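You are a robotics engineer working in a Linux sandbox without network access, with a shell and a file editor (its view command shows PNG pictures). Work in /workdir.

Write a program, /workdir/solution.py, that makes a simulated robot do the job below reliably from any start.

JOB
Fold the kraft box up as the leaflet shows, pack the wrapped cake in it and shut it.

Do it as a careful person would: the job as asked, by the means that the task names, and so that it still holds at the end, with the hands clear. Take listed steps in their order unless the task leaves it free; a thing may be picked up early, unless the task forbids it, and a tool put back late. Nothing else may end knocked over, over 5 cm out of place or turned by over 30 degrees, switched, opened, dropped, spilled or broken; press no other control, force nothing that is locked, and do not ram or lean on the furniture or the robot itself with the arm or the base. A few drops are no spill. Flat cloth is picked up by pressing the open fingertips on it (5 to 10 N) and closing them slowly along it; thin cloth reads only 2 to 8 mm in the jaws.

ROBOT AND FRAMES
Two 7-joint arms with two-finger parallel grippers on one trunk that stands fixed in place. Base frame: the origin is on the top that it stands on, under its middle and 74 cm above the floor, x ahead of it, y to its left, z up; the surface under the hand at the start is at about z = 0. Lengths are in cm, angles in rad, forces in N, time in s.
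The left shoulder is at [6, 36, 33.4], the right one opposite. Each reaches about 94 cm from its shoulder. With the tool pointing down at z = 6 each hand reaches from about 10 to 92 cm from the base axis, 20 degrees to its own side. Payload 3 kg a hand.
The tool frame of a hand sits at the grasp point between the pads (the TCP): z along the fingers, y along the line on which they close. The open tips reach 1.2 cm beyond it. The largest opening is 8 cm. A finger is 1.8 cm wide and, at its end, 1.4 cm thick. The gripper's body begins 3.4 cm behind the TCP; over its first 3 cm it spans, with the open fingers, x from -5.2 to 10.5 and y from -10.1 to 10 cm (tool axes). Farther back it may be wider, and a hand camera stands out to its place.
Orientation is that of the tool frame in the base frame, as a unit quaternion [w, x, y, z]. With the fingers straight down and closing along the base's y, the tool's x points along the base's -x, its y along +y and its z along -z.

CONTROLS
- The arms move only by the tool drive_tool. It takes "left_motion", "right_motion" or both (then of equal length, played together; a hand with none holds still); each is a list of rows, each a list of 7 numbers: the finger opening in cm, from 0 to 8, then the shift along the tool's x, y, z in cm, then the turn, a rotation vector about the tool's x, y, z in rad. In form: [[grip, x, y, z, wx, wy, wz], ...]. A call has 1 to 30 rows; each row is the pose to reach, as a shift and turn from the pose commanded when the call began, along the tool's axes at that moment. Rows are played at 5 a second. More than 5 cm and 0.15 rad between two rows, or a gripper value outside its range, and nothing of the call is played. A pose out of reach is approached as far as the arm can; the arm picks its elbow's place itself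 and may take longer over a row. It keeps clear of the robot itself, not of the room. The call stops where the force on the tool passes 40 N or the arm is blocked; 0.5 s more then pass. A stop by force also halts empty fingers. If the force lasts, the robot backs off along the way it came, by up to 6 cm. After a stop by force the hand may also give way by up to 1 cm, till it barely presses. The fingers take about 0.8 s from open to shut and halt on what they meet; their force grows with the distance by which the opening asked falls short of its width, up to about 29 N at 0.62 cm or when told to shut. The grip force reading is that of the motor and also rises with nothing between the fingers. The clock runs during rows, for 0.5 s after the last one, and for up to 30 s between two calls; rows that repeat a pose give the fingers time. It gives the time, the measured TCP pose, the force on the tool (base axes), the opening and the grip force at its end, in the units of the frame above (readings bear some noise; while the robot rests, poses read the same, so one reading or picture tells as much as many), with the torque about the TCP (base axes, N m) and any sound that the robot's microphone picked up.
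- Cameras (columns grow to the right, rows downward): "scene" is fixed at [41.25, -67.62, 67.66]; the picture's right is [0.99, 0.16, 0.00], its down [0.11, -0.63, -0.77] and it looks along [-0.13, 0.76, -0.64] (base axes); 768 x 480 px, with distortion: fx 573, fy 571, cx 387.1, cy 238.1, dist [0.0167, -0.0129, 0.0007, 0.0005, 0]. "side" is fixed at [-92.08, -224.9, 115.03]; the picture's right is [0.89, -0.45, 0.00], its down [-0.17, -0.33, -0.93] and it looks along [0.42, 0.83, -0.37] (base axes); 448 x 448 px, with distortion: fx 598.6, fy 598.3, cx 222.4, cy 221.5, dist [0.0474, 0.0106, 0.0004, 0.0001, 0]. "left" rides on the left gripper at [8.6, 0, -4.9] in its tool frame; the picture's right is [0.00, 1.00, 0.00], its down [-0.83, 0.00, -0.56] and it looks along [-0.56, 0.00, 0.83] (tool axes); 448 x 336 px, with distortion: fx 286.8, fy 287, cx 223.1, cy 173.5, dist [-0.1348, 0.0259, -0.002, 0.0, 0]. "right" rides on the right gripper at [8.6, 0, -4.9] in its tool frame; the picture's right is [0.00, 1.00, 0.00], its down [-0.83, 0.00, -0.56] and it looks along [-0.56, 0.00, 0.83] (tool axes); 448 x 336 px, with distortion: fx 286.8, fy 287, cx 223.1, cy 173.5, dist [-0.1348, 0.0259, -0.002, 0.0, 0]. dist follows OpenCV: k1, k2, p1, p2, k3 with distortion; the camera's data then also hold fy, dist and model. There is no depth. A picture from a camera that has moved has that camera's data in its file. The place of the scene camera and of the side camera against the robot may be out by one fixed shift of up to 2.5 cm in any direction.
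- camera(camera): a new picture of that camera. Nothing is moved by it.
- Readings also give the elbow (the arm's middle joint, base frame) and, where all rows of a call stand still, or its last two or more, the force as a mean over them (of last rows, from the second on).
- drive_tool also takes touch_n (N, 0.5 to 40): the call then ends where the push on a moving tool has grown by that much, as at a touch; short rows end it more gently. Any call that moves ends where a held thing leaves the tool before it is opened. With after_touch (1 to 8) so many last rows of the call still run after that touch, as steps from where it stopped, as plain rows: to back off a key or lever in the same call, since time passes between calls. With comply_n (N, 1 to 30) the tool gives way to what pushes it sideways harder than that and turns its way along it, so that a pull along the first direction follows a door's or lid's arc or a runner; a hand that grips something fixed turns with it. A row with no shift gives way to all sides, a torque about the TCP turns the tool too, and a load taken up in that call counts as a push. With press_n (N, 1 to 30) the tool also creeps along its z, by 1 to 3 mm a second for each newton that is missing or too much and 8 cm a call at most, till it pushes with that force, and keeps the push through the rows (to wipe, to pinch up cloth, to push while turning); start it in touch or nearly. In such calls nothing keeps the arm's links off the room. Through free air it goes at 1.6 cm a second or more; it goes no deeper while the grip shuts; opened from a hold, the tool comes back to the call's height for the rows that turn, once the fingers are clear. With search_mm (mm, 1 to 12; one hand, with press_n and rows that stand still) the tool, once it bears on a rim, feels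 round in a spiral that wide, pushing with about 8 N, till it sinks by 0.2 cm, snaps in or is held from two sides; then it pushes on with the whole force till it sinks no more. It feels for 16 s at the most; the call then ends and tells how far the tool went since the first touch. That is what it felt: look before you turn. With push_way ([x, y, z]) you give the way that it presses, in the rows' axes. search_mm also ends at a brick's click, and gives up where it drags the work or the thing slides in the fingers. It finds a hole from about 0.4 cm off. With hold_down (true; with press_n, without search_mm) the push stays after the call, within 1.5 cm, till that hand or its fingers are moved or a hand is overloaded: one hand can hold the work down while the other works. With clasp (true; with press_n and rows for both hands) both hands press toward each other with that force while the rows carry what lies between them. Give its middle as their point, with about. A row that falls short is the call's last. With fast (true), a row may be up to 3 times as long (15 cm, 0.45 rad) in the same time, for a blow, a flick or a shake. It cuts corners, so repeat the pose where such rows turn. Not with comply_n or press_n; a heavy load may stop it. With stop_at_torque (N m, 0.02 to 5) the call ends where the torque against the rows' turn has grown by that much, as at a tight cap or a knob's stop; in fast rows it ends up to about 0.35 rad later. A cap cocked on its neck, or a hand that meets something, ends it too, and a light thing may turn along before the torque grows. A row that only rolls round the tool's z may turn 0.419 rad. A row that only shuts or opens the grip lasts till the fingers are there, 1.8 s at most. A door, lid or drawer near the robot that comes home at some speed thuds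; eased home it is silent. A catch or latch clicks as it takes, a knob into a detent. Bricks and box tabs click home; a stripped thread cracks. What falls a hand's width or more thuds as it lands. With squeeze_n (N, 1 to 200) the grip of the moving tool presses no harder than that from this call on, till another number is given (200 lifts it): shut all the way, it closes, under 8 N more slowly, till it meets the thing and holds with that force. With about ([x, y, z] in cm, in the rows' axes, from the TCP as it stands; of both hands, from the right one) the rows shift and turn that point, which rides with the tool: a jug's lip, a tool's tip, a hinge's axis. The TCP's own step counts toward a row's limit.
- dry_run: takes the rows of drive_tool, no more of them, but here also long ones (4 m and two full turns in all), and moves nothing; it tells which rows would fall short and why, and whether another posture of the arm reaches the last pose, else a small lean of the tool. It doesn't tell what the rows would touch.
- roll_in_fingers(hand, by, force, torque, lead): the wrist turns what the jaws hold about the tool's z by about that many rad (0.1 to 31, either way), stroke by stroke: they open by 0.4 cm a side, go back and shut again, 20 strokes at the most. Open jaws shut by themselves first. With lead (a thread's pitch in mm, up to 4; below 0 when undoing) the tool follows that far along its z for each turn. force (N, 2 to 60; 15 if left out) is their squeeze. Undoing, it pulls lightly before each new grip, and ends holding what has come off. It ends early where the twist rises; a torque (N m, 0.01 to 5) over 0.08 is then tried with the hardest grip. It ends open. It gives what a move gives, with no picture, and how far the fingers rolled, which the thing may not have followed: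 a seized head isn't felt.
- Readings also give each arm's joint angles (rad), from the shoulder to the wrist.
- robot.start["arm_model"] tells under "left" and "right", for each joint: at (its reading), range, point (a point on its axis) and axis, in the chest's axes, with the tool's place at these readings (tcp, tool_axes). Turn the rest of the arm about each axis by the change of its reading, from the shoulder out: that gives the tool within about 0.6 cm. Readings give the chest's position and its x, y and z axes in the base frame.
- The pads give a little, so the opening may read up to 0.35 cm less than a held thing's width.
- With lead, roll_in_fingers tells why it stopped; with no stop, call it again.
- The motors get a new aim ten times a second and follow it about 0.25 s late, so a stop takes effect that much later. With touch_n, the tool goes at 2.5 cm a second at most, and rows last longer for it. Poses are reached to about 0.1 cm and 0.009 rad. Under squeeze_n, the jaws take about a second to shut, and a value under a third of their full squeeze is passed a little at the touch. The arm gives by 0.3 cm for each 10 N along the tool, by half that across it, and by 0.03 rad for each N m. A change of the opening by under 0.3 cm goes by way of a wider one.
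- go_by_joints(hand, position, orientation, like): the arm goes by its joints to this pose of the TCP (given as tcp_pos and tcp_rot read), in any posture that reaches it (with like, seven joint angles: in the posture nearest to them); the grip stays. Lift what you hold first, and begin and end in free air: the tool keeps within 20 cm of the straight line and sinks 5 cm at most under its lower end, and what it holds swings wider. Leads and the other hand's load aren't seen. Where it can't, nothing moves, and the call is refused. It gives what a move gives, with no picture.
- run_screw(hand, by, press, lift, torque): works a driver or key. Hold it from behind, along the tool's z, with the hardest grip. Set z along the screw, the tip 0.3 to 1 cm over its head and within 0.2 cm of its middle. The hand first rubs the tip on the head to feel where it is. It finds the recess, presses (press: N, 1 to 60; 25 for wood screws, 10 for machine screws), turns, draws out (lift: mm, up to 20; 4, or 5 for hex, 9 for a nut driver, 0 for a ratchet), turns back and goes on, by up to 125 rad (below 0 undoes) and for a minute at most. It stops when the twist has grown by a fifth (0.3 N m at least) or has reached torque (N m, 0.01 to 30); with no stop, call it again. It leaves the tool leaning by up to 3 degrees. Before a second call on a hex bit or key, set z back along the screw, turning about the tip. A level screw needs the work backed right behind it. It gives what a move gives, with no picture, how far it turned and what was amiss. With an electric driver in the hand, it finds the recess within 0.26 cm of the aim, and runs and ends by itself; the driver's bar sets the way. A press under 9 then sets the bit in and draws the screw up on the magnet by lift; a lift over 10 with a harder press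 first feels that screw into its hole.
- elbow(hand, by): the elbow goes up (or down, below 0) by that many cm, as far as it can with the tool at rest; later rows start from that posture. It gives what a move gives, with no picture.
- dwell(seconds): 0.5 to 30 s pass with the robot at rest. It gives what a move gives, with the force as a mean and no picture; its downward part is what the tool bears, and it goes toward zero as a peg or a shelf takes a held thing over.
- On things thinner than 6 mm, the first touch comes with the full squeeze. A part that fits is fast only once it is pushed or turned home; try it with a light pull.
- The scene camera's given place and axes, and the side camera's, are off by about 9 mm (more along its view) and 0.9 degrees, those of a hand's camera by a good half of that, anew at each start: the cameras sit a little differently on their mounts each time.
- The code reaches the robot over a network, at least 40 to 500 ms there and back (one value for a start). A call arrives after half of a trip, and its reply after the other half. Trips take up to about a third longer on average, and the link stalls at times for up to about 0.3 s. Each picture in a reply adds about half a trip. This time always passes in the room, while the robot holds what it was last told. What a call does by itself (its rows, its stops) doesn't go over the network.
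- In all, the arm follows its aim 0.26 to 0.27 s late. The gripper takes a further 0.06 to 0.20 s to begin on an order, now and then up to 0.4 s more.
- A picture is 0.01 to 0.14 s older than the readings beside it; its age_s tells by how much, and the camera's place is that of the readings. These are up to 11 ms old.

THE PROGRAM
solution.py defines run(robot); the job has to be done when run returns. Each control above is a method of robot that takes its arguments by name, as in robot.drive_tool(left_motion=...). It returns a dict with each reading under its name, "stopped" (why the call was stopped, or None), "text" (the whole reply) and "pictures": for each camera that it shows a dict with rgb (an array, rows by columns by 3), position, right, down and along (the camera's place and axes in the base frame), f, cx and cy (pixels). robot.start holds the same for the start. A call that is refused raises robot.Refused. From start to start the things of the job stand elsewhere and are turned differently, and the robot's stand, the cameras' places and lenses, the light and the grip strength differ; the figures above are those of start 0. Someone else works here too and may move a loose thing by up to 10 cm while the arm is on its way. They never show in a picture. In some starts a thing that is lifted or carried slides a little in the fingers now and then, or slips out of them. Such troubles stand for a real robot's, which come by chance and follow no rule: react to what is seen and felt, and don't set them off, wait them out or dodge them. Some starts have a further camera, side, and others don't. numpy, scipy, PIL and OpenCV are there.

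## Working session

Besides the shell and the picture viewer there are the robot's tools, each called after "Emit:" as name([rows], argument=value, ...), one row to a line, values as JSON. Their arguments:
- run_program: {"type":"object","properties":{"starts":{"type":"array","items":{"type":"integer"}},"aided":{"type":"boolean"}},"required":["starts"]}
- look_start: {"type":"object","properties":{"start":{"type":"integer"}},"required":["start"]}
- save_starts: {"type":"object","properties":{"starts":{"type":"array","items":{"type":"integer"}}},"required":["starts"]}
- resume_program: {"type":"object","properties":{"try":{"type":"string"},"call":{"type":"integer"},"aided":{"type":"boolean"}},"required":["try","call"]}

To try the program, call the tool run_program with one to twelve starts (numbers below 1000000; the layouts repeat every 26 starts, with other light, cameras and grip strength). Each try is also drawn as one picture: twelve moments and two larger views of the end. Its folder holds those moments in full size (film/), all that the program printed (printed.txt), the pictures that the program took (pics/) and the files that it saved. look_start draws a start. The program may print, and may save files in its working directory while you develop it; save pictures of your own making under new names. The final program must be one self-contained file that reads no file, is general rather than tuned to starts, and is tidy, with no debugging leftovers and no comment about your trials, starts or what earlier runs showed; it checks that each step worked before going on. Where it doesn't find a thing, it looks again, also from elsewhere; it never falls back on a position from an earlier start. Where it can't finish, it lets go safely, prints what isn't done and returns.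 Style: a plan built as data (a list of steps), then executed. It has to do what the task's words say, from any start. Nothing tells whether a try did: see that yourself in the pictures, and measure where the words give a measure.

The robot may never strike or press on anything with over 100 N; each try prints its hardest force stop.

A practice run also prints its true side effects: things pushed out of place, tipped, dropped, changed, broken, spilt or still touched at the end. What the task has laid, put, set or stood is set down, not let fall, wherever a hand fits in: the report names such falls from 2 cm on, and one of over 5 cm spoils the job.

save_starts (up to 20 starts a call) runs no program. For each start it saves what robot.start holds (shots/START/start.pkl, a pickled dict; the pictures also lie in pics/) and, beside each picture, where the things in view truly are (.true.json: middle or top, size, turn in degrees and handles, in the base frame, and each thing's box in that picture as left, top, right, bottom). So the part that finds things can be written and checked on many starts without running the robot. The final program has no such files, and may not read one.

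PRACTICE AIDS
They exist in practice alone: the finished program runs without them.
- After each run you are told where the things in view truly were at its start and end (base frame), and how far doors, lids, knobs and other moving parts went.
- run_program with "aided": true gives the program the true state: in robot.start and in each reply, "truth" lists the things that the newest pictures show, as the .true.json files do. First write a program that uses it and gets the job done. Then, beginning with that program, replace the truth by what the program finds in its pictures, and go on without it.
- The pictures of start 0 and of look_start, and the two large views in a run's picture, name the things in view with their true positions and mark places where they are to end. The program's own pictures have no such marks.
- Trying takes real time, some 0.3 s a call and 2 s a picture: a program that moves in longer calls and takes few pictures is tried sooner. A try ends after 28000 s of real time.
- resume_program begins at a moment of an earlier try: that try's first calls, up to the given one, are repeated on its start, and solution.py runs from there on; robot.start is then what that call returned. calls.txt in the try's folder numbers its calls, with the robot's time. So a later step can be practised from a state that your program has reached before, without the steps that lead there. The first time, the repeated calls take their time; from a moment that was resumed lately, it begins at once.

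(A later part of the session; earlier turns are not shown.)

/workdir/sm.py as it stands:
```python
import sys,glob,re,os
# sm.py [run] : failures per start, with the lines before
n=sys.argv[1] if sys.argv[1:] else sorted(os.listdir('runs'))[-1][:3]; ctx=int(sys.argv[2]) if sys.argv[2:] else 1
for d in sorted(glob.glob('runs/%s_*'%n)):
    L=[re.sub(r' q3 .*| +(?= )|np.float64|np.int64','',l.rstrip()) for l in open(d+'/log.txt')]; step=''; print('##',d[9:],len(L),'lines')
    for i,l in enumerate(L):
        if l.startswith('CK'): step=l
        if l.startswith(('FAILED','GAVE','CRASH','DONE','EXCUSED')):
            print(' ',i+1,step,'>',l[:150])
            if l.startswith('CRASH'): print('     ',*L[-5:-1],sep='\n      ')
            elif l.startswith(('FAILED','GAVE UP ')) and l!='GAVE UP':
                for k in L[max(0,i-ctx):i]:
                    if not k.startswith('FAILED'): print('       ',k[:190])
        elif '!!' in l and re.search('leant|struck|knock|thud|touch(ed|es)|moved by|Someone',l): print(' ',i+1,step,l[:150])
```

Emit:
run_program(starts=[188,190,197,196,203,205,183,184,185,191,200,195], aided=true)

```text
start 188: the program ran to its end; ended at 1320 s after 636 calls; force stops 0; side effects: none; picture: runs/078_start188/film.png
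truly, at the start (base frame, cm): kraft box middle [9.5, 19.4, 0.1], turned 60.0 degrees; wrapped cake middle [12.0, 62.5, 2.7], turned -174.0 degrees; kraft box inside top [9.2, 19.6, 0.2], turned 60.0 degrees; cake tray middle [12.0, 62.5, 0.6], turned -174.0 degrees; red t-shirt middle [16.0, 94.3, 1.1]; yellow t-shirt middle [-5.0, 94.3, 1.1]
truly, at the end (base frame, cm): kraft box middle [22.9, -5.7, 0.1], turned -113.0 degrees; wrapped cake middle [22.9, -5.5, 2.5], turned 157.0 degrees; kraft box inside top [23.2, -5.9, 0.2], turned -113.0 degrees; cake tray middle [12.0, 62.5, 0.6], turned -174.0 degrees
truly, parts that move: kraft box right inner wall turns from 90 (shut) to 0 (open) degrees: 0 at the start, 0 to 108.4 on the way, 92.6 at the end; kraft box right wall top turns from 90 (shut) to 0 (open) degrees: 0 at the start, 0 to 92.1 on the way, 86.8 at the end; kraft box right outer wall turns from 90 (shut) to 0 (open) degrees: 0 at the start, -0.4 to 90.3 on the way, 89.6 at the end; kraft box right front ear turns from 90 (shut) to 0 (open) degrees: -0 at the start, -27.7 to 139.4 on the way, 89.5 at the end; kraft box front wall turns from 90 (shut) to 0 (open) degrees: 0 at the start, 0 to 153.2 on the way, 89.2 at the end; kraft box left outer wall turns from 90 (shut) to 0 (open) degrees: -0 at the start, -1.3 to 90.4 on the way, 89.6 at the end; kraft box left front ear turns from 90 (shut) to 0 (open) degrees: -0 at the start, -27.7 to 139.1 on the way, 89.5 at the end; kraft box left inner wall turns from 90 (shut) to 0 (open) degrees: 0 at the start, -0.1 to 110.2 on the way, 92 at the end

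start 190: the program ran to its end; ended at 1263 s after 586 calls; force stops 0; side effects: none; picture: runs/078_start190/film.png
truly, at the start (base frame, cm): kraft box middle [18.6, 23.5, 0.1], turned 94.0 degrees; wrapped cake middle [8.6, 69.0, 2.7], turned -117.0 degrees; kraft box inside top [18.2, 23.5, 0.2], turned 94.0 degrees; cake tray middle [8.6, 69.0, 0.6], turned -117.0 degrees; yellow t-shirt middle [0.0, 99.3, 1.1]; red t-shirt middle [21.0, 99.3, 1.1]; kraft box left front ear middle [29.0, 13.2, 0.1], turned to -0.0 degrees (shut 90.0, open 0.0); kraft box front wall middle [28.3, 24.3, 0.1], turned to 0.0 degrees (shut 90.0, open 0.0); kraft box right inner wall middle [17.1, 43.3, 0.1], turned to 0.0 degrees (shut 90.0, open 0.0)
truly, at the end (base frame, cm): kraft box middle [24.6, 6.9, 0.1], turned -47.0 degrees; wrapped cake middle [24.2, 6.4, 2.5], turned -137.0 degrees; kraft box inside top [24.9, 7.1, 0.2], turned -47.0 degrees
truly, parts that move: kraft box left front ear turns from 90 (shut) to 0 (open) degrees: -0 at the start, -28.8 to 139.5 on the way, 89.5 at the end; kraft box front wall turns from 90 (shut) to 0 (open) degrees: 0 at the start, 0 to 153.4 on the way, 89.3 at the end; kraft box right inner wall turns from 90 (shut) to 0 (open) degrees: 0 at the start, -0.3 to 111.5 on the way, 92.3 at the end; kraft box right front ear turns from 90 (shut) to 0 (open) degrees: -0 at the start, -28.8 to 139.3 on the way, 89.5 at the end; kraft box right wall top turns from 90 (shut) to 0 (open) degrees: 0 at the start, -0.3 to 88.3 on the way, 87.1 at the end; kraft box right outer wall turns from 90 (shut) to 0 (open) degrees: 0 at the start, -1.8 to 90.4 on the way, 89.6 at the end; kraft box back wall turns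 from 90 (shut) to 0 (open) degrees: -0 at the start, -0.2 to 140 on the way, 86.8 at the end; kraft box left outer wall turns from 90 (shut) to 0 (open) degrees: -0 at the start, -1.1 to 90.5 on the way, 89.6 at the end

start 197: the program ran to its end; ended at 1201 s after 559 calls; force stops 0; side effects: none; picture: runs/078_start197/film.png
truly, at the start (base frame, cm): kraft box middle [20.3, 26.8, 0.1], turned 88.0 degrees; wrapped cake middle [19.1, 66.3, 2.7], turned -131.0 degrees; kraft box inside top [19.9, 26.8, 0.2], turned 88.0 degrees; cake tray middle [19.1, 66.3, 0.6], turned -131.0 degrees; yellow t-shirt middle [0.0, 99.3, 1.1]; red t-shirt middle [21.0, 99.3, 1.1]; kraft box left front ear middle [29.6, 15.5, 0.1], turned to -0.0 degrees (shut 90.0, open 0.0)
truly, at the end (base frame, cm): kraft box middle [24.3, 4.0, 0.1], turned -54.0 degrees; kraft box inside top [24.6, 4.3, 0.2], turned -54.0 degrees; cake tray middle [19.1, 66.3, 0.6], turned -131.0 degrees
truly, parts that move: kraft box left front ear turns from 90 (shut) to 0 (open) degrees: -0 at the start, -27.6 to 139.1 on the way, 89.6 at the end; kraft box right inner wall turns from 90 (shut) to 0 (open) degrees: 0 at the start, 0 to 108.6 on the way, 92 at the end; kraft box right wall top turns from 90 (shut) to 0 (open) degrees: 0 at the start, 0 to 88.7 on the way, 87.4 at the end; kraft box right front ear turns from 90 (shut) to 0 (open) degrees: -0 at the start, -27.6 to 140.1 on the way, 89.6 at the end; kraft box right outer wall turns from 90 (shut) to 0 (open) degrees: 0 at the start, -0.1 to 90.5 on the way, 89.6 at the end; kraft box front wall turns from 90 (shut) to 0 (open) degrees: 0 at the start, 0 to 152.3 on the way, 89.6 at the end; kraft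 box right back ear turns from 90 (shut) to 0 (open) degrees: 0 at the start, -4.8 to 132.9 on the way, 89.5 at the end; kraft box back wall turns from 90 (shut) to 0 (open) degrees: -0 at the start, -1 to 141.6 on the way, 84.8 at the end

start 196: the program ran to its end; ended at 1417 s after 630 calls; force stops 0; side effects: none; picture: runs/078_start196/film.png
truly, at the start (base frame, cm): kraft box middle [10.5, 17.8, 0.1], turned -57.0 degrees; wrapped cake middle [15.6, -18.3, 2.7], turned 125.0 degrees; kraft box inside top [10.9, 18.0, 0.2], turned -57.0 degrees; box leaflet middle [54.1, 15.6, 13.3], turned -86.0 degrees; kraft box right lid wing middle [32.5, 19.5, 0.1], turned to 0.0 degrees (shut 90.0, open 0.0); kraft box tuck flap middle [34.5, 33.2, 0.1], turned to -0.0 degrees (shut 90.0, open 0.0); kraft box right back ear middle [24.5, 13.6, 0.1], turned to 0.0 degrees (shut 90.0, open 0.0); kraft box left lid wing middle [21.2, 37.1, 0.1], turned to 0.0 degrees (shut 90.0, open 0.0)
truly, at the end (base frame, cm): kraft box middle [30.8, 10.4, 0.1], turned -160.0 degrees; wrapped cake middle [30.6, 10.9, 2.5], turned -70.0 degrees; kraft box inside top [31.0, 10.0, 0.2], turned -160.0 degrees; yellow t-shirt middle [25.0, -54.3, 1.1]
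truly, parts that move: kraft box right lid wing turns from 90 (shut) to 0 (open) degrees: 0 at the start, -15.6 to 161 on the way, 93.5 at the end; kraft box tuck flap turns from 90 (shut) to 0 (open) degrees: -0 at the start, -0 to 112.3 on the way, 87.6 at the end; kraft box right back ear turns from 90 (shut) to 0 (open) degrees: 0 at the start, -5.3 to 130.9 on the way, 89.6 at the end; kraft box left lid wing turns from 90 (shut) to 0 (open) degrees: 0 at the start, -70.4 to 164.9 on the way, 95.2 at the end; kraft box lid turns from 90 (shut) to 0 (open) degrees: -0 at the start, -139.2 to 92 on the way, 92 at the end; kraft box left back ear turns from 90 (shut) to 0 (open) degrees: 0 at the start, -5.3 to 139.2 on the way, 89.6 at the end; kraft box back wall turns from 90 (shut) to 0 (open) degrees: -0 at the start, -0.1 to 142.1 on the way, 90.1 at the end; kraft box right outer wall turns from 90 (shut) to 0 (open) degrees: 0 at the start, -0.2 to 90.5 on the way, 89.6 at the end

start 203: the program ran to its end; ended at 1427 s after 623 calls; force stops 0; side effects: none; picture: runs/078_start203/film.png
truly, at the start (base frame, cm): kraft box middle [16.6, 16.6, 0.1], turned -82.0 degrees; wrapped cake middle [15.8, -23.0, 2.7], turned 86.0 degrees; kraft box inside top [17.0, 16.7, 0.2], turned -82.0 degrees; box leaflet middle [58.8, 9.3, 13.3], turned -90.0 degrees; kraft box right lid wing middle [37.3, 9.1, 0.1], turned to 0.0 degrees (shut 90.0, open 0.0); kraft box tuck flap middle [44.8, 20.8, 0.1], turned to -0.0 degrees (shut 90.0, open 0.0); kraft box left lid wing middle [34.2, 29.9, 0.1], turned to 0.0 degrees (shut 90.0, open 0.0); kraft box lid middle [35.7, 19.5, 0.1], turned to -0.0 degrees (shut 90.0, open 0.0); kraft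 box left back ear middle [24.4, 29.0, 0.1], turned to 0.0 degrees (shut 90.0, open 0.0); kraft box right back ear middle [27.7, 7.1, 0.1], turned to 0.0 degrees (shut 90.0, open 0.0)
truly, at the end (base frame, cm): kraft box middle [30.1, 6.2, 0.1], turned -161.0 degrees; wrapped cake middle [30.2, 6.7, 2.5], turned -71.0 degrees; kraft box inside top [30.3, 5.8, 0.2], turned -161.0 degrees; yellow t-shirt middle [30.0, -59.3, 1.1]
truly, parts that move: kraft box right lid wing turns from 90 (shut) to 0 (open) degrees: 0 at the start, -22.3 to 165.2 on the way, 95.6 at the end; kraft box tuck flap turns from 90 (shut) to 0 (open) degrees: -0 at the start, -0 to 111.4 on the way, 84.7 at the end; kraft box left lid wing turns from 90 (shut) to 0 (open) degrees: 0 at the start, -19.6 to 161.2 on the way, 93.5 at the end; kraft box lid turns from 90 (shut) to 0 (open) degrees: -0 at the start, -138.4 to 94.7 on the way, 94.7 at the end; kraft box left back ear turns from 90 (shut) to 0 (open) degrees: 0 at the start, -5.1 to 134.3 on the way, 89.5 at the end; kraft box right back ear turns from 90 (shut) to 0 (open) degrees: 0 at the start, -5.1 to 133.2 on the way, 89.5 at the end; kraft box left inner wall turns from 90 (shut) to 0 (open) degrees: 0 at the start, 0 to 107.6 on the way, 92.1 at the end; kraft box left wall top turns from 90 (shut) to 0 (open) degrees: 0 at the start, 0 to 92.2 on the way, 87.3 at the end

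start 205: the program ran to its end; ended at 1321 s after 617 calls; force stops 0; side effects: none; picture: runs/078_start205/film.png
truly, at the start (base frame, cm): kraft box middle [12.8, -19.0, 0.1], turned 109.0 degrees; wrapped cake middle [5.7, 18.6, 2.7], turned 64.0 degrees; kraft box inside top [12.4, -19.1, 0.2], turned 109.0 degrees; kraft box left inner wall middle [19.4, -37.7, 0.1], turned to 0.0 degrees (shut 90.0, open 0.0); kraft box left wall top middle [18.1, -34.1, 0.1], turned to 0.0 degrees (shut 90.0, open 0.0); kraft box left front ear middle [25.5, -26.3, 0.1], turned to -0.0 degrees (shut 90.0, open 0.0); kraft box left outer wall middle [16.9, -30.5, 0.1], turned to -0.0 degrees (shut 90.0, open 0.0); kraft box front wall middle [21.9, -15.8, 0.1], turned to 0.0 degrees (shut 90.0, open 0.0)
truly, at the end (base frame, cm): kraft box middle [20.4, -0.7, 0.1], turned -122.0 degrees; wrapped cake middle [20.4, -0.6, 2.5], turned -32.0 degrees; kraft box inside top [20.7, -1.0, 0.2], turned -122.0 degrees; red t-shirt middle [16.0, 54.3, 1.1]
truly, parts that move: kraft box left inner wall turns from 90 (shut) to 0 (open) degrees: 0 at the start, 0 to 113.2 on the way, 91.9 at the end; kraft box left wall top turns from 90 (shut) to 0 (open) degrees: 0 at the start, 0 to 89.3 on the way, 87.6 at the end; kraft box left front ear turns from 90 (shut) to 0 (open) degrees: -0 at the start, -29.4 to 139 on the way, 89.5 at the end; kraft box left outer wall turns from 90 (shut) to 0 (open) degrees: -0 at the start, -0.3 to 90.5 on the way, 89.6 at the end; kraft box front wall turns from 90 (shut) to 0 (open) degrees: 0 at the start, 0 to 153.5 on the way, 89 at the end; kraft box right inner wall turns from 90 (shut) to 0 (open) degrees: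 0 at the start, 0 to 112.4 on the way, 91.8 at the end; kraft box right wall top turns from 90 (shut) to 0 (open) degrees: 0 at the start, 0 to 94 on the way, 87.6 at the end; kraft box right front ear turns from 90 (shut) to 0 (open) degrees: -0 at the start, -29.3 to 139.8 on the way, 89.5 at the end

start 183: the program ran to its end; ended at 1790 s after 807 calls; force stops 2, the hardest at 40 N; side effects: none; picture: runs/078_start183/film.png
truly, at the start (base frame, cm): kraft box middle [18.3, -20.4, 0.1], turned -99.0 degrees; wrapped cake middle [15.3, -58.3, 2.7], turned 89.0 degrees; kraft box inside top [18.7, -20.4, 0.2], turned -99.0 degrees; box leaflet middle [57.8, -8.9, 13.3], turned -77.0 degrees; kraft box left lid wing middle [39.1, -13.1, 0.1], turned to 0.0 degrees (shut 90.0, open 0.0); red t-shirt middle [9.0, -89.3, 1.1]; kraft box tuck flap middle [46.5, -25.0, 0.1], turned to -0.0 degrees (shut 90.0, open 0.0); kraft box lid middle [37.3, -23.5, 0.1], turned to -0.0 degrees (shut 90.0, open 0.0); kraft box left back ear middle [29.5, -11.0, 0.1], turned to 0.0 degrees (shut 90.0, open 0.0); cake tray middle [15.3, -58.3, 0.6], turned 89.0 degrees; yellow t-shirt middle [30.0, -89.3, 1.1]; kraft box back wall middle [27.8, -21.9, 0.1], turned to -0.0 degrees (shut 90.0, open 0.0); kraft box right lid wing middle [35.7, -33.8, 0.1], turned to 0.0 degrees (shut 90.0, open 0.0); kraft box left inner wall middle [21.4, -0.8, 0.1], turned to 0.0 degrees (shut 90.0, open 0.0); kraft box left wall top middle [20.8, -4.6, 0.1], turned to 0.0 degrees (shut 90.0, open 0.0); kraft box left outer wall middle [20.2, -8.3, 0.1], turned to -0.0 degrees (shut 90.0, open 0.0)
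truly, at the end (base frame, cm): kraft box middle [35.4, 1.8, 0.1], turned -154.0 degrees; wrapped cake middle [35.3, 2.3, 2.5], turned 115.0 degrees; kraft box inside top [35.6, 1.4, 0.2], turned -154.0 degrees; kraft box tuck flap middle [32.9, 6.9, 16.0], turned to 44.1 degrees (shut 90.0, open 0.0); kraft box lid middle [36.2, 0.2, 11.6], turned to 43.1 degrees (shut 90.0, open 0.0); kraft box right lid wing middle [28.5, -1.3, 9.7], turned to 93.2 degrees (shut 90.0, open 0.0); kraft box right wall top middle [27.9, -1.9, 7.3], turned to 87.3 degrees (shut 90.0, open 0.0); kraft box left lid wing middle [42.2, 5.4, 9.7], turned to 91.9 degrees (shut 90.0, open 0.0); kraft box left wall top middle [42.9, 5.5, 7.3], turned to 87.2 degrees (shut 90.0, open 0.0); kraft box right inner wall middle [28.1, -1.7, 3.8], turned to 92.2 degrees (shut 90.0, open 0.0); kraft box right outer wall middle [27.7, -2.0, 3.7], turned to 89.6 degrees (shut 90.0, open 0.0); kraft box right front ear middle [26.4, 1.2, 3.5], turned to 89.6 degrees (shut 90.0, open 0.0); kraft box right back ear middle [29.3, -4.8, 3.5], turned to 89.6 degrees (shut 90.0, open 0.0); kraft box back wall middle [38.0, -3.6, 3.7], turned to 91.1 degrees (shut 90.0, open 0.0); kraft box front wall middle [32.7, 7.3, 3.7], turned to 89.7 degrees (shut 90.0, open 0.0); kraft box left inner wall middle [42.7, 5.3, 3.8], turned to 92.2 degrees (shut 90.0, open 0.0)
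truly, parts that move: kraft box left lid wing turns from 90 (shut) to 0 (open) degrees: 0 at the start, -9.8 to 159.3 on the way, 91.9 at the end; kraft box tuck flap turns from 90 (shut) to 0 (open) degrees: -0 at the start, -0 to 105.2 on the way, 44.1 at the end; kraft box lid turns from 90 (shut) to 0 (open) degrees: -0 at the start, -137 to 89.3 on the way, 43.1 at the end; kraft box left back ear turns from 90 (shut) to 0 (open) degrees: 0 at the start, -2.8 to 130 on the way, 89.6 at the end; kraft box back wall turns from 90 (shut) to 0 (open) degrees: -0 at the start, -0.1 to 139.9 on the way, 91.1 at the end; kraft box right lid wing turns from 90 (shut) to 0 (open) degrees: 0 at the start, -14.2 to 161.3 on the way, 93.2 at the end; kraft box left inner wall turns from 90 (shut) to 0 (open) degrees: 0 at the start, 0 to 109.6 on the way, 92.2 at the end; kraft box left wall top turns from 90 (shut) to 0 (open) degrees: 0 at the start, 0 to 88.6 on the way, 87.2 at the end

start 184: the program ran to its end; ended at 1433 s after 608 calls; force stops 0; side effects: none; picture: runs/078_start184/film.png
truly, at the start (base frame, cm): kraft box middle [11.3, -17.8, 0.1], turned 115.0 degrees; wrapped cake middle [11.5, 18.1, 2.7], turned 95.0 degrees; kraft box inside top [10.9, -18.0, 0.2], turned 115.0 degrees; kraft box left inner wall middle [19.5, -35.9, 0.1], turned to 0.0 degrees (shut 90.0, open 0.0); kraft box left wall top middle [17.9, -32.4, 0.1], turned to 0.0 degrees (shut 90.0, open 0.0); kraft box left front ear middle [24.5, -24.0, 0.1], turned to -0.0 degrees (shut 90.0, open 0.0); kraft box left outer wall middle [16.3, -28.9, 0.1], turned to -0.0 degrees (shut 90.0, open 0.0); kraft box front wall middle [20.0, -13.8, 0.1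], turned to 0.0 degrees (shut 90.0, open 0.0)
truly, at the end (base frame, cm): kraft box middle [21.2, -4.8, 0.1], turned -41.0 degrees; wrapped cake middle [20.8, -4.3, 2.5], turned -133.0 degrees; kraft box inside top [21.5, -4.5, 0.2], turned -41.0 degrees; red t-shirt middle [16.0, 54.3, 1.1]
truly, parts that move: kraft box left inner wall turns from 90 (shut) to 0 (open) degrees: 0 at the start, -2.4 to 109.8 on the way, 92.6 at the end; kraft box left wall top turns from 90 (shut) to 0 (open) degrees: 0 at the start, -2.6 to 92.6 on the way, 86.8 at the end; kraft box left front ear turns from 90 (shut) to 0 (open) degrees: -0 at the start, -27.9 to 139.5 on the way, 89.5 at the end; kraft box left outer wall turns from 90 (shut) to 0 (open) degrees: -0 at the start, -5.3 to 90.3 on the way, 89.6 at the end; kraft box front wall turns from 90 (shut) to 0 (open) degrees: 0 at the start, 0 to 153.2 on the way, 89.3 at the end; kraft box right inner wall turns from 90 (shut) to 0 (open) degrees: 0 at the start, 0 to 108.2 on the way, 92.6 at the end; kraft box right wall top turns from 90 (shut) to 0 (open) degrees: 0 at the start, 0 to 88.1 on the way, 86.8 at the end; kraft box right front ear turns from 90 (shut) to 0 (open) degrees: -0 at the start, -27.8 to 139.6 on the way, 89.5 at the end

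start 185: the program ran to its end; ended at 1730 s after 754 calls; force stops 0; side effects: none; picture: runs/078_start185/film.png
truly, at the start (base frame, cm): kraft box middle [13.9, 5.8, 0.1], turned -97.0 degrees; wrapped cake middle [24.4, -24.1, 2.7], turned -86.0 degrees; kraft box inside top [14.3, 5.8, 0.2], turned -97.0 degrees; box leaflet middle [60.0, 5.9, 13.3], turned -81.0 degrees; kraft box tuck flap middle [42.3, 2.5, 0.1], turned to -0.0 degrees (shut 90.0, open 0.0); kraft box left lid wing middle [34.4, 14.0, 0.1], turned to 0.0 degrees (shut 90.0, open 0.0); kraft box lid middle [33.1, 3.5, 0.1], turned to -0.0 degrees (shut 90.0, open 0.0); kraft box left back ear middle [24.7, 15.7, 0.1], turned to 0.0 degrees (shut 90.0, open 0.0); kraft box right lid wing middle [32.0, -6.9, 0.1], turned to 0.0 degrees (shut 90.0, open 0.0); kraft box back wall middle [23.6, 4.7, 0.1], turned to -0.0 degrees (shut 90.0, open 0.0)
truly, at the end (base frame, cm): kraft box middle [37.8, -15.6, 0.1], turned 175.0 degrees; wrapped cake middle [37.7, -12.8, 2.5], turned 88.0 degrees; kraft box inside top [37.8, -16.0, 0.2], turned 175.0 degrees; kraft box tuck flap middle [38.3, -10.2, 16.2], turned to 44.4 degrees (shut 90.0, open 0.0); kraft box lid middle [37.6, -17.5, 11.7], turned to 41.9 degrees (shut 90.0, open 0.0); kraft box right lid wing middle [30.2, -14.7, 9.9], turned to 92.9 degrees (shut 90.0, open 0.0); kraft box left lid wing middle [45.4, -16.1, 9.9], turned to 93.3 degrees (shut 90.0, open 0.0); kraft box right wall top middle [29.5, -14.8, 7.3], turned to 86.7 degrees (shut 90.0, open 0.0); kraft box left wall top middle [46.1, -16.4, 7.3], turned to 87.2 degrees (shut 90.0, open 0.0); kraft box right inner wall middle [29.7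, -14.8, 3.8], turned to 92.7 degrees (shut 90.0, open 0.0); kraft box right outer wall middle [29.2, -14.8, 3.7], turned to 89.6 degrees (shut 90.0, open 0.0); kraft box right back ear middle [29.2, -18.1, 3.5], turned to 89.6 degrees (shut 90.0, open 0.0); kraft box back wall middle [37.2, -21.6, 3.7], turned to 91.1 degrees (shut 90.0, open 0.0); kraft box front wall middle [38.4, -9.5, 3.7], turned to 90.0 degrees (shut 90.0, open 0.0); kraft box left inner wall middle [45.8, -16.4, 3.8], turned to 92.2 degrees (shut 90.0, open 0.0); kraft box left outer wall middle [46.4, -16.4, 3.7], turned to 89.6 degrees (shut 90.0, open 0.0)
truly, parts that move: kraft box tuck flap turns from 90 (shut) to 0 (open) degrees: -0 at the start, -0 to 106.4 on the way, 44.4 at the end; kraft box left lid wing turns from 90 (shut) to 0 (open) degrees: 0 at the start, -30.3 to 161.6 on the way, 93.3 at the end; kraft box lid turns from 90 (shut) to 0 (open) degrees: -0 at the start, -139.6 to 88.9 on the way, 41.9 at the end; kraft box left back ear turns from 90 (shut) to 0 (open) degrees: 0 at the start, -7.7 to 137.4 on the way, 89.6 at the end; kraft box right lid wing turns from 90 (shut) to 0 (open) degrees: 0 at the start, -18.5 to 160.7 on the way, 92.9 at the end; kraft box back wall turns from 90 (shut) to 0 (open) degrees: -0 at the start, -0.1 to 144.3 on the way, 91.1 at the end; kraft box left inner wall turns from 90 (shut) to 0 (open) degrees: 0 at the start, 0 to 110.7 on the way, 92.2 at the end; kraft box left wall top turns from 90 (shut) to 0 (open) degrees: 0 at the start, 0 to 91.5 on the way, 87.2 at the end

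start 191: the program ran to its end; ended at 1237 s after 600 calls; force stops 0; side effects: none; picture: runs/078_start191/film.png
truly, at the start (base frame, cm): kraft box middle [18.1, 8.8, 0.1], turned -59.0 degrees; wrapped cake middle [21.5, -27.1, 2.7], turned -89.0 degrees; kraft box inside top [18.4, 9.0, 0.2], turned -59.0 degrees; kraft box tuck flap middle [42.5, 23.7, 0.1], turned to -0.0 degrees (shut 90.0, open 0.0); box leaflet middle [59.7, 2.7, 13.3], turned -99.0 degrees; kraft box lid middle [34.6, 18.9, 0.1], turned to -0.0 degrees (shut 90.0, open 0.0); kraft box right lid wing middle [40.1, 9.9, 0.1], turned to 0.0 degrees (shut 90.0, open 0.0); kraft box left lid wing middle [29.2, 27.9, 0.1], turned to 0.0 degrees (shut 90.0, open 0.0); kraft box back wall middle [26.4, 13.9, 0.1], turned to -0.0 degrees (shut 90.0, open 0.0); kraft box right back ear middle [32.0, 4.3, 0.1], turned to 0.0 degrees (shut 90.0, open 0.0); kraft box left back ear middle [20.5, 23.3, 0.1], turned to 0.0 degrees (shut 90.0, open 0.0)
truly, at the end (base frame, cm): kraft box middle [39.6, 15.5, 0.1], turned -178.0 degrees; wrapped cake middle [39.9, 16.1, 2.5], turned -88.0 degrees; kraft box inside top [39.6, 15.1, 0.2], turned -178.0 degrees; yellow t-shirt middle [30.0, -59.3, 1.1]; kraft box front wall middle [39.4, 21.7, 3.7], turned to 88.4 degrees (shut 90.0, open 0.0); cake tray middle [21.5, -27.1, 0.6], turned -89.0 degrees; kraft box tuck flap middle [39.4, 21.1, 3.6], turned to 81.5 degrees (shut 90.0, open 0.0); kraft box right wall top middle [31.2, 15.3, 7.3], turned to 87.6 degrees (shut 90.0, open 0.0); kraft box right front ear middle [31.1, 18.7, 3.6], turned to 89.5 degrees (shut 90.0, open 0.0); kraft box lid middle [39.6, 14.7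, 7.0], turned to 97.6 degrees (shut 90.0, open 0.0)
truly, parts that move: kraft box tuck flap turns from 90 (shut) to 0 (open) degrees: -0 at the start, -0 to 109.2 on the way, 81.5 at the end; kraft box lid turns from 90 (shut) to 0 (open) degrees: -0 at the start, -139.5 to 97.6 on the way, 97.6 at the end; kraft box right lid wing turns from 90 (shut) to 0 (open) degrees: 0 at the start, -19.7 to 160.6 on the way, 92.8 at the end; kraft box left lid wing turns from 90 (shut) to 0 (open) degrees: 0 at the start, -21.6 to 159.3 on the way, 91.7 at the end; kraft box back wall turns from 90 (shut) to 0 (open) degrees: -0 at the start, -0.1 to 141 on the way, 84.4 at the end; kraft box right back ear turns from 90 (shut) to 0 (open) degrees: 0 at the start, -4 to 133.1 on the way, 89.5 at the end; kraft box left back ear turns from 90 (shut) to 0 (open) degrees: 0 at the start, -4 to 137.2 on the way, 89.5 at the end; kraft box left outer wall turns from 90 (shut) to 0 (open) degrees: -0 at the start, -0.2 to 90.4 on the way, 89.6 at the end

start 200: the program ran to its end; ended at 1298 s after 618 calls; force stops 0; side effects: none; picture: runs/078_start200/film.png
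truly, at the start (base frame, cm): kraft box middle [13.2, 18.0, 0.1], turned -74.0 degrees; wrapped cake middle [26.5, -28.6, 2.7], turned -156.0 degrees; kraft box inside top [13.6, 18.1, 0.2], turned -74.0 degrees; box leaflet middle [56.1, 7.7, 13.3], turned -89.0 degrees; kraft box left lid wing middle [29.0, 33.4, 0.1], turned to 0.0 degrees (shut 90.0, open 0.0); kraft box tuck flap middle [40.7, 25.8, 0.1], turned to -0.0 degrees (shut 90.0, open 0.0); kraft box lid middle [31.8, 23.3, 0.1], turned to -0.0 degrees (shut 90.0, open 0.0)
truly, at the end (base frame, cm): kraft box middle [23.1, 5.7, 0.1], turned -154.0 degrees; wrapped cake middle [23.0, 6.2, 2.5], turned 117.0 degrees; kraft box inside top [23.3, 5.3, 0.2], turned -154.0 degrees; yellow t-shirt middle [30.0, -59.3, 1.1]; cake tray middle [26.5, -28.6, 0.6], turned -156.0 degrees; red t-shirt middle [9.0, -59.3, 1.1]
truly, parts that move: kraft box left lid wing turns from 90 (shut) to 0 (open) degrees: 0 at the start, -13.4 to 158.6 on the way, 91.6 at the end; kraft box tuck flap turns from 90 (shut) to 0 (open) degrees: -0 at the start, -0 to 109.1 on the way, 82.5 at the end; kraft box lid turns from 90 (shut) to 0 (open) degrees: -0 at the start, -139 to 96.7 on the way, 96.7 at the end; kraft box left back ear turns from 90 (shut) to 0 (open) degrees: 0 at the start, -4.4 to 134 on the way, 89.5 at the end; kraft box back wall turns from 90 (shut) to 0 (open) degrees: -0 at the start, -0.1 to 141.4 on the way, 85.3 at the end; kraft box right lid wing turns from 90 (shut) to 0 (open) degrees: 0 at the start, -16.4 to 158.4 on the way, 91.4 at the end; kraft box left outer wall turns from 90 (shut) to 0 (open) degrees: -0 at the start, -0.2 to 90.5 on the way, 89.6 at the end; kraft box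 left inner wall turns from 90 (shut) to 0 (open) degrees: 0 at the start, -0.1 to 111.6 on the way, 92.7 at the end

start 195: the program ran to its end; ended at 1318 s after 578 calls; force stops 0; side effects: none; picture: runs/078_start195/film.png
truly, at the start (base frame, cm): kraft box middle [13.1, -14.9, 0.1], turned -96.0 degrees; wrapped cake middle [20.2, -59.1, 2.7], turned -130.0 degrees; kraft box inside top [13.5, -14.9, 0.2], turned -96.0 degrees; box leaflet middle [57.1, -17.8, 13.3], turned -106.0 degrees; red t-shirt middle [9.0, -89.3, 1.1]; kraft box tuck flap middle [41.5, -17.7, 0.1], turned to -0.0 degrees (shut 90.0, open 0.0); kraft box left lid wing middle [33.4, -6.4, 0.1], turned to 0.0 degrees (shut 90.0, open 0.0); cake tray middle [20.2, -59.1, 0.6], turned -130.0 degrees; kraft box lid middle [32.3, -16.8, 0.1], turned to -0.0 degrees (shut 90.0, open 0.0); yellow t-shirt middle [30.0, -89.3, 1.1]; kraft box left back ear middle [23.7, -4.8, 0.1], turned to 0.0 degrees (shut 90.0, open 0.0); kraft box right lid wing middle [31.3, -27.2, 0.1], turned to 0.0 degrees (shut 90.0, open 0.0); kraft box back wall middle [22.7, -15.8, 0.1], turned to -0.0 degrees (shut 90.0, open 0.0)
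truly, at the end (base frame, cm): kraft box middle [28.7, 11.6, 0.1], turned -156.0 degrees; wrapped cake middle [28.2, 11.9, 2.5], turned 115.0 degrees; kraft box inside top [28.8, 11.2, 0.2], turned -156.0 degrees; cake tray middle [20.2, -59.1, 0.6], turned -130.0 degrees; kraft box left wall top middle [36.3, 15.0, 7.3], turned to 87.2 degrees (shut 90.0, open 0.0); kraft box left front ear middle [34.9, 18.1, 3.6], turned to 89.6 degrees (shut 90.0, open 0.0)
truly, parts that move: kraft box tuck flap turns from 90 (shut) to 0 (open) degrees: -0 at the start, -0 to 109.3 on the way, 83.1 at the end; kraft box left lid wing turns from 90 (shut) to 0 (open) degrees: 0 at the start, -21.3 to 162.2 on the way, 93.3 at the end; kraft box lid turns from 90 (shut) to 0 (open) degrees: -0 at the start, -138.9 to 96.2 on the way, 96.2 at the end; kraft box left back ear turns from 90 (shut) to 0 (open) degrees: 0 at the start, -6.4 to 134.1 on the way, 89.5 at the end; kraft box right lid wing turns from 90 (shut) to 0 (open) degrees: 0 at the start, -16.6 to 159.1 on the way, 91.7 at the end; kraft box back wall turns from 90 (shut) to 0 (open) degrees: -0 at the start, -0.1 to 143.2 on the way, 85.8 at the end; kraft box right back ear turns from 90 (shut) to 0 (open) degrees: 0 at the start, -6.4 to 129.8 on the way, 89.5 at the end; kraft box right inner wall turns from 90 (shut) to 0 (open) degrees: 0 at the start, 0 to 107.1 on the way, 92 at the end
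```

```bash
cd /workdir; python3 sm.py 078 1 | sed -E 's/CK ([0-9]+) ([a-z_]+) \{[^>]*\}/CK \1 \2/' | cut -c1-170; cat q60.py; grep -h ALL runs/078*/log.txt | cut -c1-170
```

```text
## start183 652 lines
  50 CK 49 lift_flap > FAILED a hand was stopped on its way
         ?? arms 3.8 19/24 | l body 2.2 #24 at [10. 0. 16.] q [ 1.57 0.64 -0.3 2.42 -0.18 -0.33 0.47] | r body 14.2 #23 at [ 33. -24. 22.] q [ 0.42 0.37 -0. 2.72 0. 0.05 
  117 CK 133 lift_flap > FAILED a hand was stopped on its way
         ?? arms 9.9 14/17 | l body 10.5 #24 at [16. -0. 22.] q [ 1.06 0.46 0.01 2.49 -0.03 0.19 -0.41] | r body 5.2 #2 at [ 25. -31. 6.] q [-0.24 0.32 0.43 2.82 1.05 0.5
  275 CK 349 turn_ear > FAILED a hand was stopped on its way
         ?? arms 10.9 21/31 | l body -0.4 #10 at [ 5. 2. 12.] q [ 1.3 0.16 0.02 2.83 -0.3 0.14 -3.2 ] | r body 16.7 #24 at [41. 21. 35.] q [ 0.88 0.84 0.04 1.3 0.05 1.57 
  278 CK 349 turn_ear > FAILED a hand was stopped on its way
         ?? arms 3.7 21/32 | l body 2.1 #10 at [ 5. 2. 18.] q [ 1.25 -0.11 0.13 2.86 -0.07 0.37 -3.39] | r body 20.9 #30 at [ 28. -12. 34.] q [ 0.83 1.31 0.07 0.44 0.06 2
  579 CK 720 shut_lid > FAILED the fold has not taken
         fits find 2.60/0.52 0.02/0.28 0.22/0.27 2.12/0.32 *4.24/0.96 4.13/0.86 sd 0.36 err [ 0.11 0.18 -0.26] rw-9
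  604 CK 751 shut_lid > FAILED the fold has not taken
         fits find 4.97/0.59 7.70/0.98 0.78/0.20 4.94/0.47 7.70/0.97 *7.70/0.98 sd 0.13 err [ 0.11 -0.02 -0.42]
  627 CK 772 shut_lid > FAILED the fold has not taken
         fits find 2.56/0.53 3.85/0.87 0.06/0.25 2.31/0.32 *3.92/0.94 3.84/0.86 sd 0.35 err [ 0.04 -0.07 -0.13] rw-9
  650 CK 790 shut_lid > FAILED the fold has not taken
         fits find 2.66/0.65 3.99/0.86 -0.02/0.40 2.49/0.64 *3.99/0.86 3.99/0.86 sd 0.22 err [ 0.18 0.04 -0.2 ]
  651 CK 790 shut_lid > GAVE UP
## start184 484 lines
  482 CK 558 shut_lid > DONE
## start185 686 lines
  496 CK 556 shut_lid > FAILED the fold has not taken
         fits find 2.46/0.55 0.16/0.16 0.62/0.24 2.77/0.52 *3.77/0.93 3.66/0.84 sd 0.45 err [-0.05 0.09 -0.39]
  524 CK 605 shut_lid > FAILED the fold has not taken
         fits find 4.72/0.64 7.09/0.94 1.14/0.32 5.24/0.59 *7.09/0.94 7.08/0.94 sd 0.14 err [-0.01 0.07 -0.34]
  550 CK 628 shut_lid > FAILED the fold has not taken
         fits find 2.50/0.68 *3.66/0.88 -0.16/0.38 2.35/0.64 3.64/0.86 3.06/0.70 sd 0.23 err [ 0.14 0.1 -0.54]
  578 CK 649 shut_lid > FAILED the fold has not taken
         fits find 3.61/0.70 *5.52/0.97 -0.02/0.28 4.02/0.69 5.51/0.97 5.52/0.97 sd 0.16 err [-0.05 0.02 -0.38]
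  604 CK 672 shut_lid > FAILED the fold has not taken
         fits find 2.13/0.39 3.58/0.94 -1.23/0.18 2.14/0.35 *3.61/0.97 3.56/0.92 sd 0.42 err [ 0.04 -0.13 -0.16]
  632 CK 693 shut_lid > FAILED the fold has not taken
         fits find 3.62/0.70 5.61/0.96 1.59/0.33 4.20/0.72 *5.61/0.96 5.61/0.96 sd 0.16 err [-0.05 0.08 0.03]
  658 CK 716 shut_lid > FAILED the fold has not taken
         fits find 2.07/0.38 3.57/0.95 -1.41/0.13 1.92/0.34 *3.58/0.96 3.52/0.90 sd 0.38 err [ 0.01 -0.04 0.23]
  684 CK 736 shut_lid > FAILED the fold has not taken
         fits find 2.53/0.69 3.75/0.82 -0.12/0.39 2.11/0.68 3.76/0.83 *3.87/0.92 sd 0.19 err [ 0.07 0.18 -0.3 ]
  685 CK 736 shut_lid > GAVE UP
## start188 480 lines
  478 CK 586 shut_lid > DONE
## start190 462 lines
  460 CK 554 shut_lid > DONE
## start191 496 lines
  494 CK 551 shut_lid > DONE
## start195 468 lines
  285 CK 329 roll_side > FAILED there is no clear way for an arm
        337 go r [ 4.3 19.1 16.7] F [-0. -1. 0.] g=0.17 | B=87 lbe=90 li=92 lw=-10 lo=90 lt=88 L=-66 rbe=75 rfe=80 rw=-3 rt=1 T=54 box [-0.1 -0. -0.1] t1 t=777
  466 CK 528 shut_lid > DONE
## start196 506 lines
  504 CK 579 shut_lid > DONE
## start197 442 lines
  82 CK 107 lift_flap > FAILED a hand was stopped on its way
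         ?? arms 20.6 34/21 | l body 16.0 #32 at [-9. 23. 60.] q [-0.43 -0.89 -0. 2.75 0. 1.28 -0.43] | r body -1.6 #24 at [ 4. -0. 22.] q [ 1.75 0.41 -0.35 2.56 0.01 -0.
  440 CK 527 shut_lid > DONE
## start200 494 lines
  492 CK 566 shut_lid > DONE
## start203 525 lines
  523 CK 571 shut_lid > DONE
## start205 488 lines
  486 CK 564 shut_lid > DONE
import glob,re,sys
for d in sorted(glob.glob('runs/0[67]*_start*')):
    if int(d[5:8])<69 or d[5:8]=='071': continue
    L=open(d+'/log.txt').read().split('\n'); out=[]; on=False; nraise=sum(1 for l in L if l.startswith('CK') and 'raise_walls' in l)
    for i,l in enumerate(L):
        if l.startswith('CK'): on='shut_lid' in l
        if on and re.match(r' *\d+ enter',l):
            seq=[]
            for k in L[i:i+16]:
                if not re.match(r' *\d+ (enter|go|wait|touch)',k): 
                    if 'fits' in k or 'FAILED' in k: break
                    continue
                g=dict(re.findall(r'(\w+)=(-?\d+)',k.split('|')[1])); seq.append('%s/%s'%(g.get('L',0),g.get('T','?')))
            out.append(' '.join(seq))
    if out: print(d[5:],nraise,' || '.join(out[:2]))
  ALL B=91 F=90 lbe=90 lfe=90 li=92 lw=92 lo=90 lt=87 L=43 rbe=90 rfe=90 ri=92 rw=93 ro=90 rt=87 T=44 cpu 241 t 1790 calls 806
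  ALL B=86 F=89 lbe=90 lfe=90 li=93 lw=94 lo=90 lt=87 L=96 rbe=90 rfe=90 ri=93 rw=93 ro=90 rt=87 T=83 cpu 128 t 1432 calls 608
  ALL B=91 F=90 lbe=90 lfe=90 li=92 lw=93 lo=90 lt=87 L=42 rbe=90 rfe=90 ri=93 rw=93 ro=90 rt=87 T=44 cpu 204 t 1730 calls 754
  ALL B=85 F=89 lbe=90 lfe=90 li=92 lw=93 lo=90 lt=87 L=97 rbe=90 rfe=90 ri=93 rw=93 ro=90 rt=87 T=83 cpu 172 t 1320 calls 635
  ALL B=87 F=89 lbe=90 lfe=90 li=91 lw=94 lo=90 lt=88 L=95 rbe=90 rfe=90 ri=92 rw=93 ro=90 rt=87 T=84 cpu 184 t 1264 calls 585
  ALL B=84 F=88 lbe=90 lfe=90 li=92 lw=92 lo=90 lt=87 L=98 rbe=90 rfe=90 ri=92 rw=93 ro=90 rt=88 T=82 cpu 154 t 1237 calls 598
  ALL B=86 F=90 lbe=90 lfe=90 li=92 lw=93 lo=90 lt=87 L=96 rbe=90 rfe=90 ri=92 rw=92 ro=90 rt=87 T=83 cpu 204 t 1318 calls 578
  ALL B=90 F=89 lbe=90 lfe=90 li=92 lw=95 lo=90 lt=87 L=92 rbe=90 rfe=90 ri=92 rw=94 ro=90 rt=87 T=88 cpu 145 t 1417 calls 630
  ALL B=85 F=90 lbe=90 lfe=90 li=92 lw=93 lo=90 lt=88 L=97 rbe=90 rfe=90 ri=92 rw=92 ro=90 rt=87 T=82 cpu 174 t 1201 calls 558
  ALL B=85 F=89 lbe=90 lfe=90 li=93 lw=92 lo=90 lt=87 L=97 rbe=90 rfe=90 ri=92 rw=91 ro=90 rt=87 T=82 cpu 148 t 1298 calls 618
  ALL B=87 F=89 lbe=90 lfe=90 li=92 lw=94 lo=90 lt=87 L=95 rbe=90 rfe=90 ri=93 rw=96 ro=90 rt=86 T=85 cpu 163 t 1427 calls 623
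  ALL B=88 F=89 lbe=90 lfe=90 li=92 lw=95 lo=90 lt=88 L=94 rbe=90 rfe=90 ri=92 rw=94 ro=90 rt=88 T=86 cpu 137 t 1320 calls 617
```

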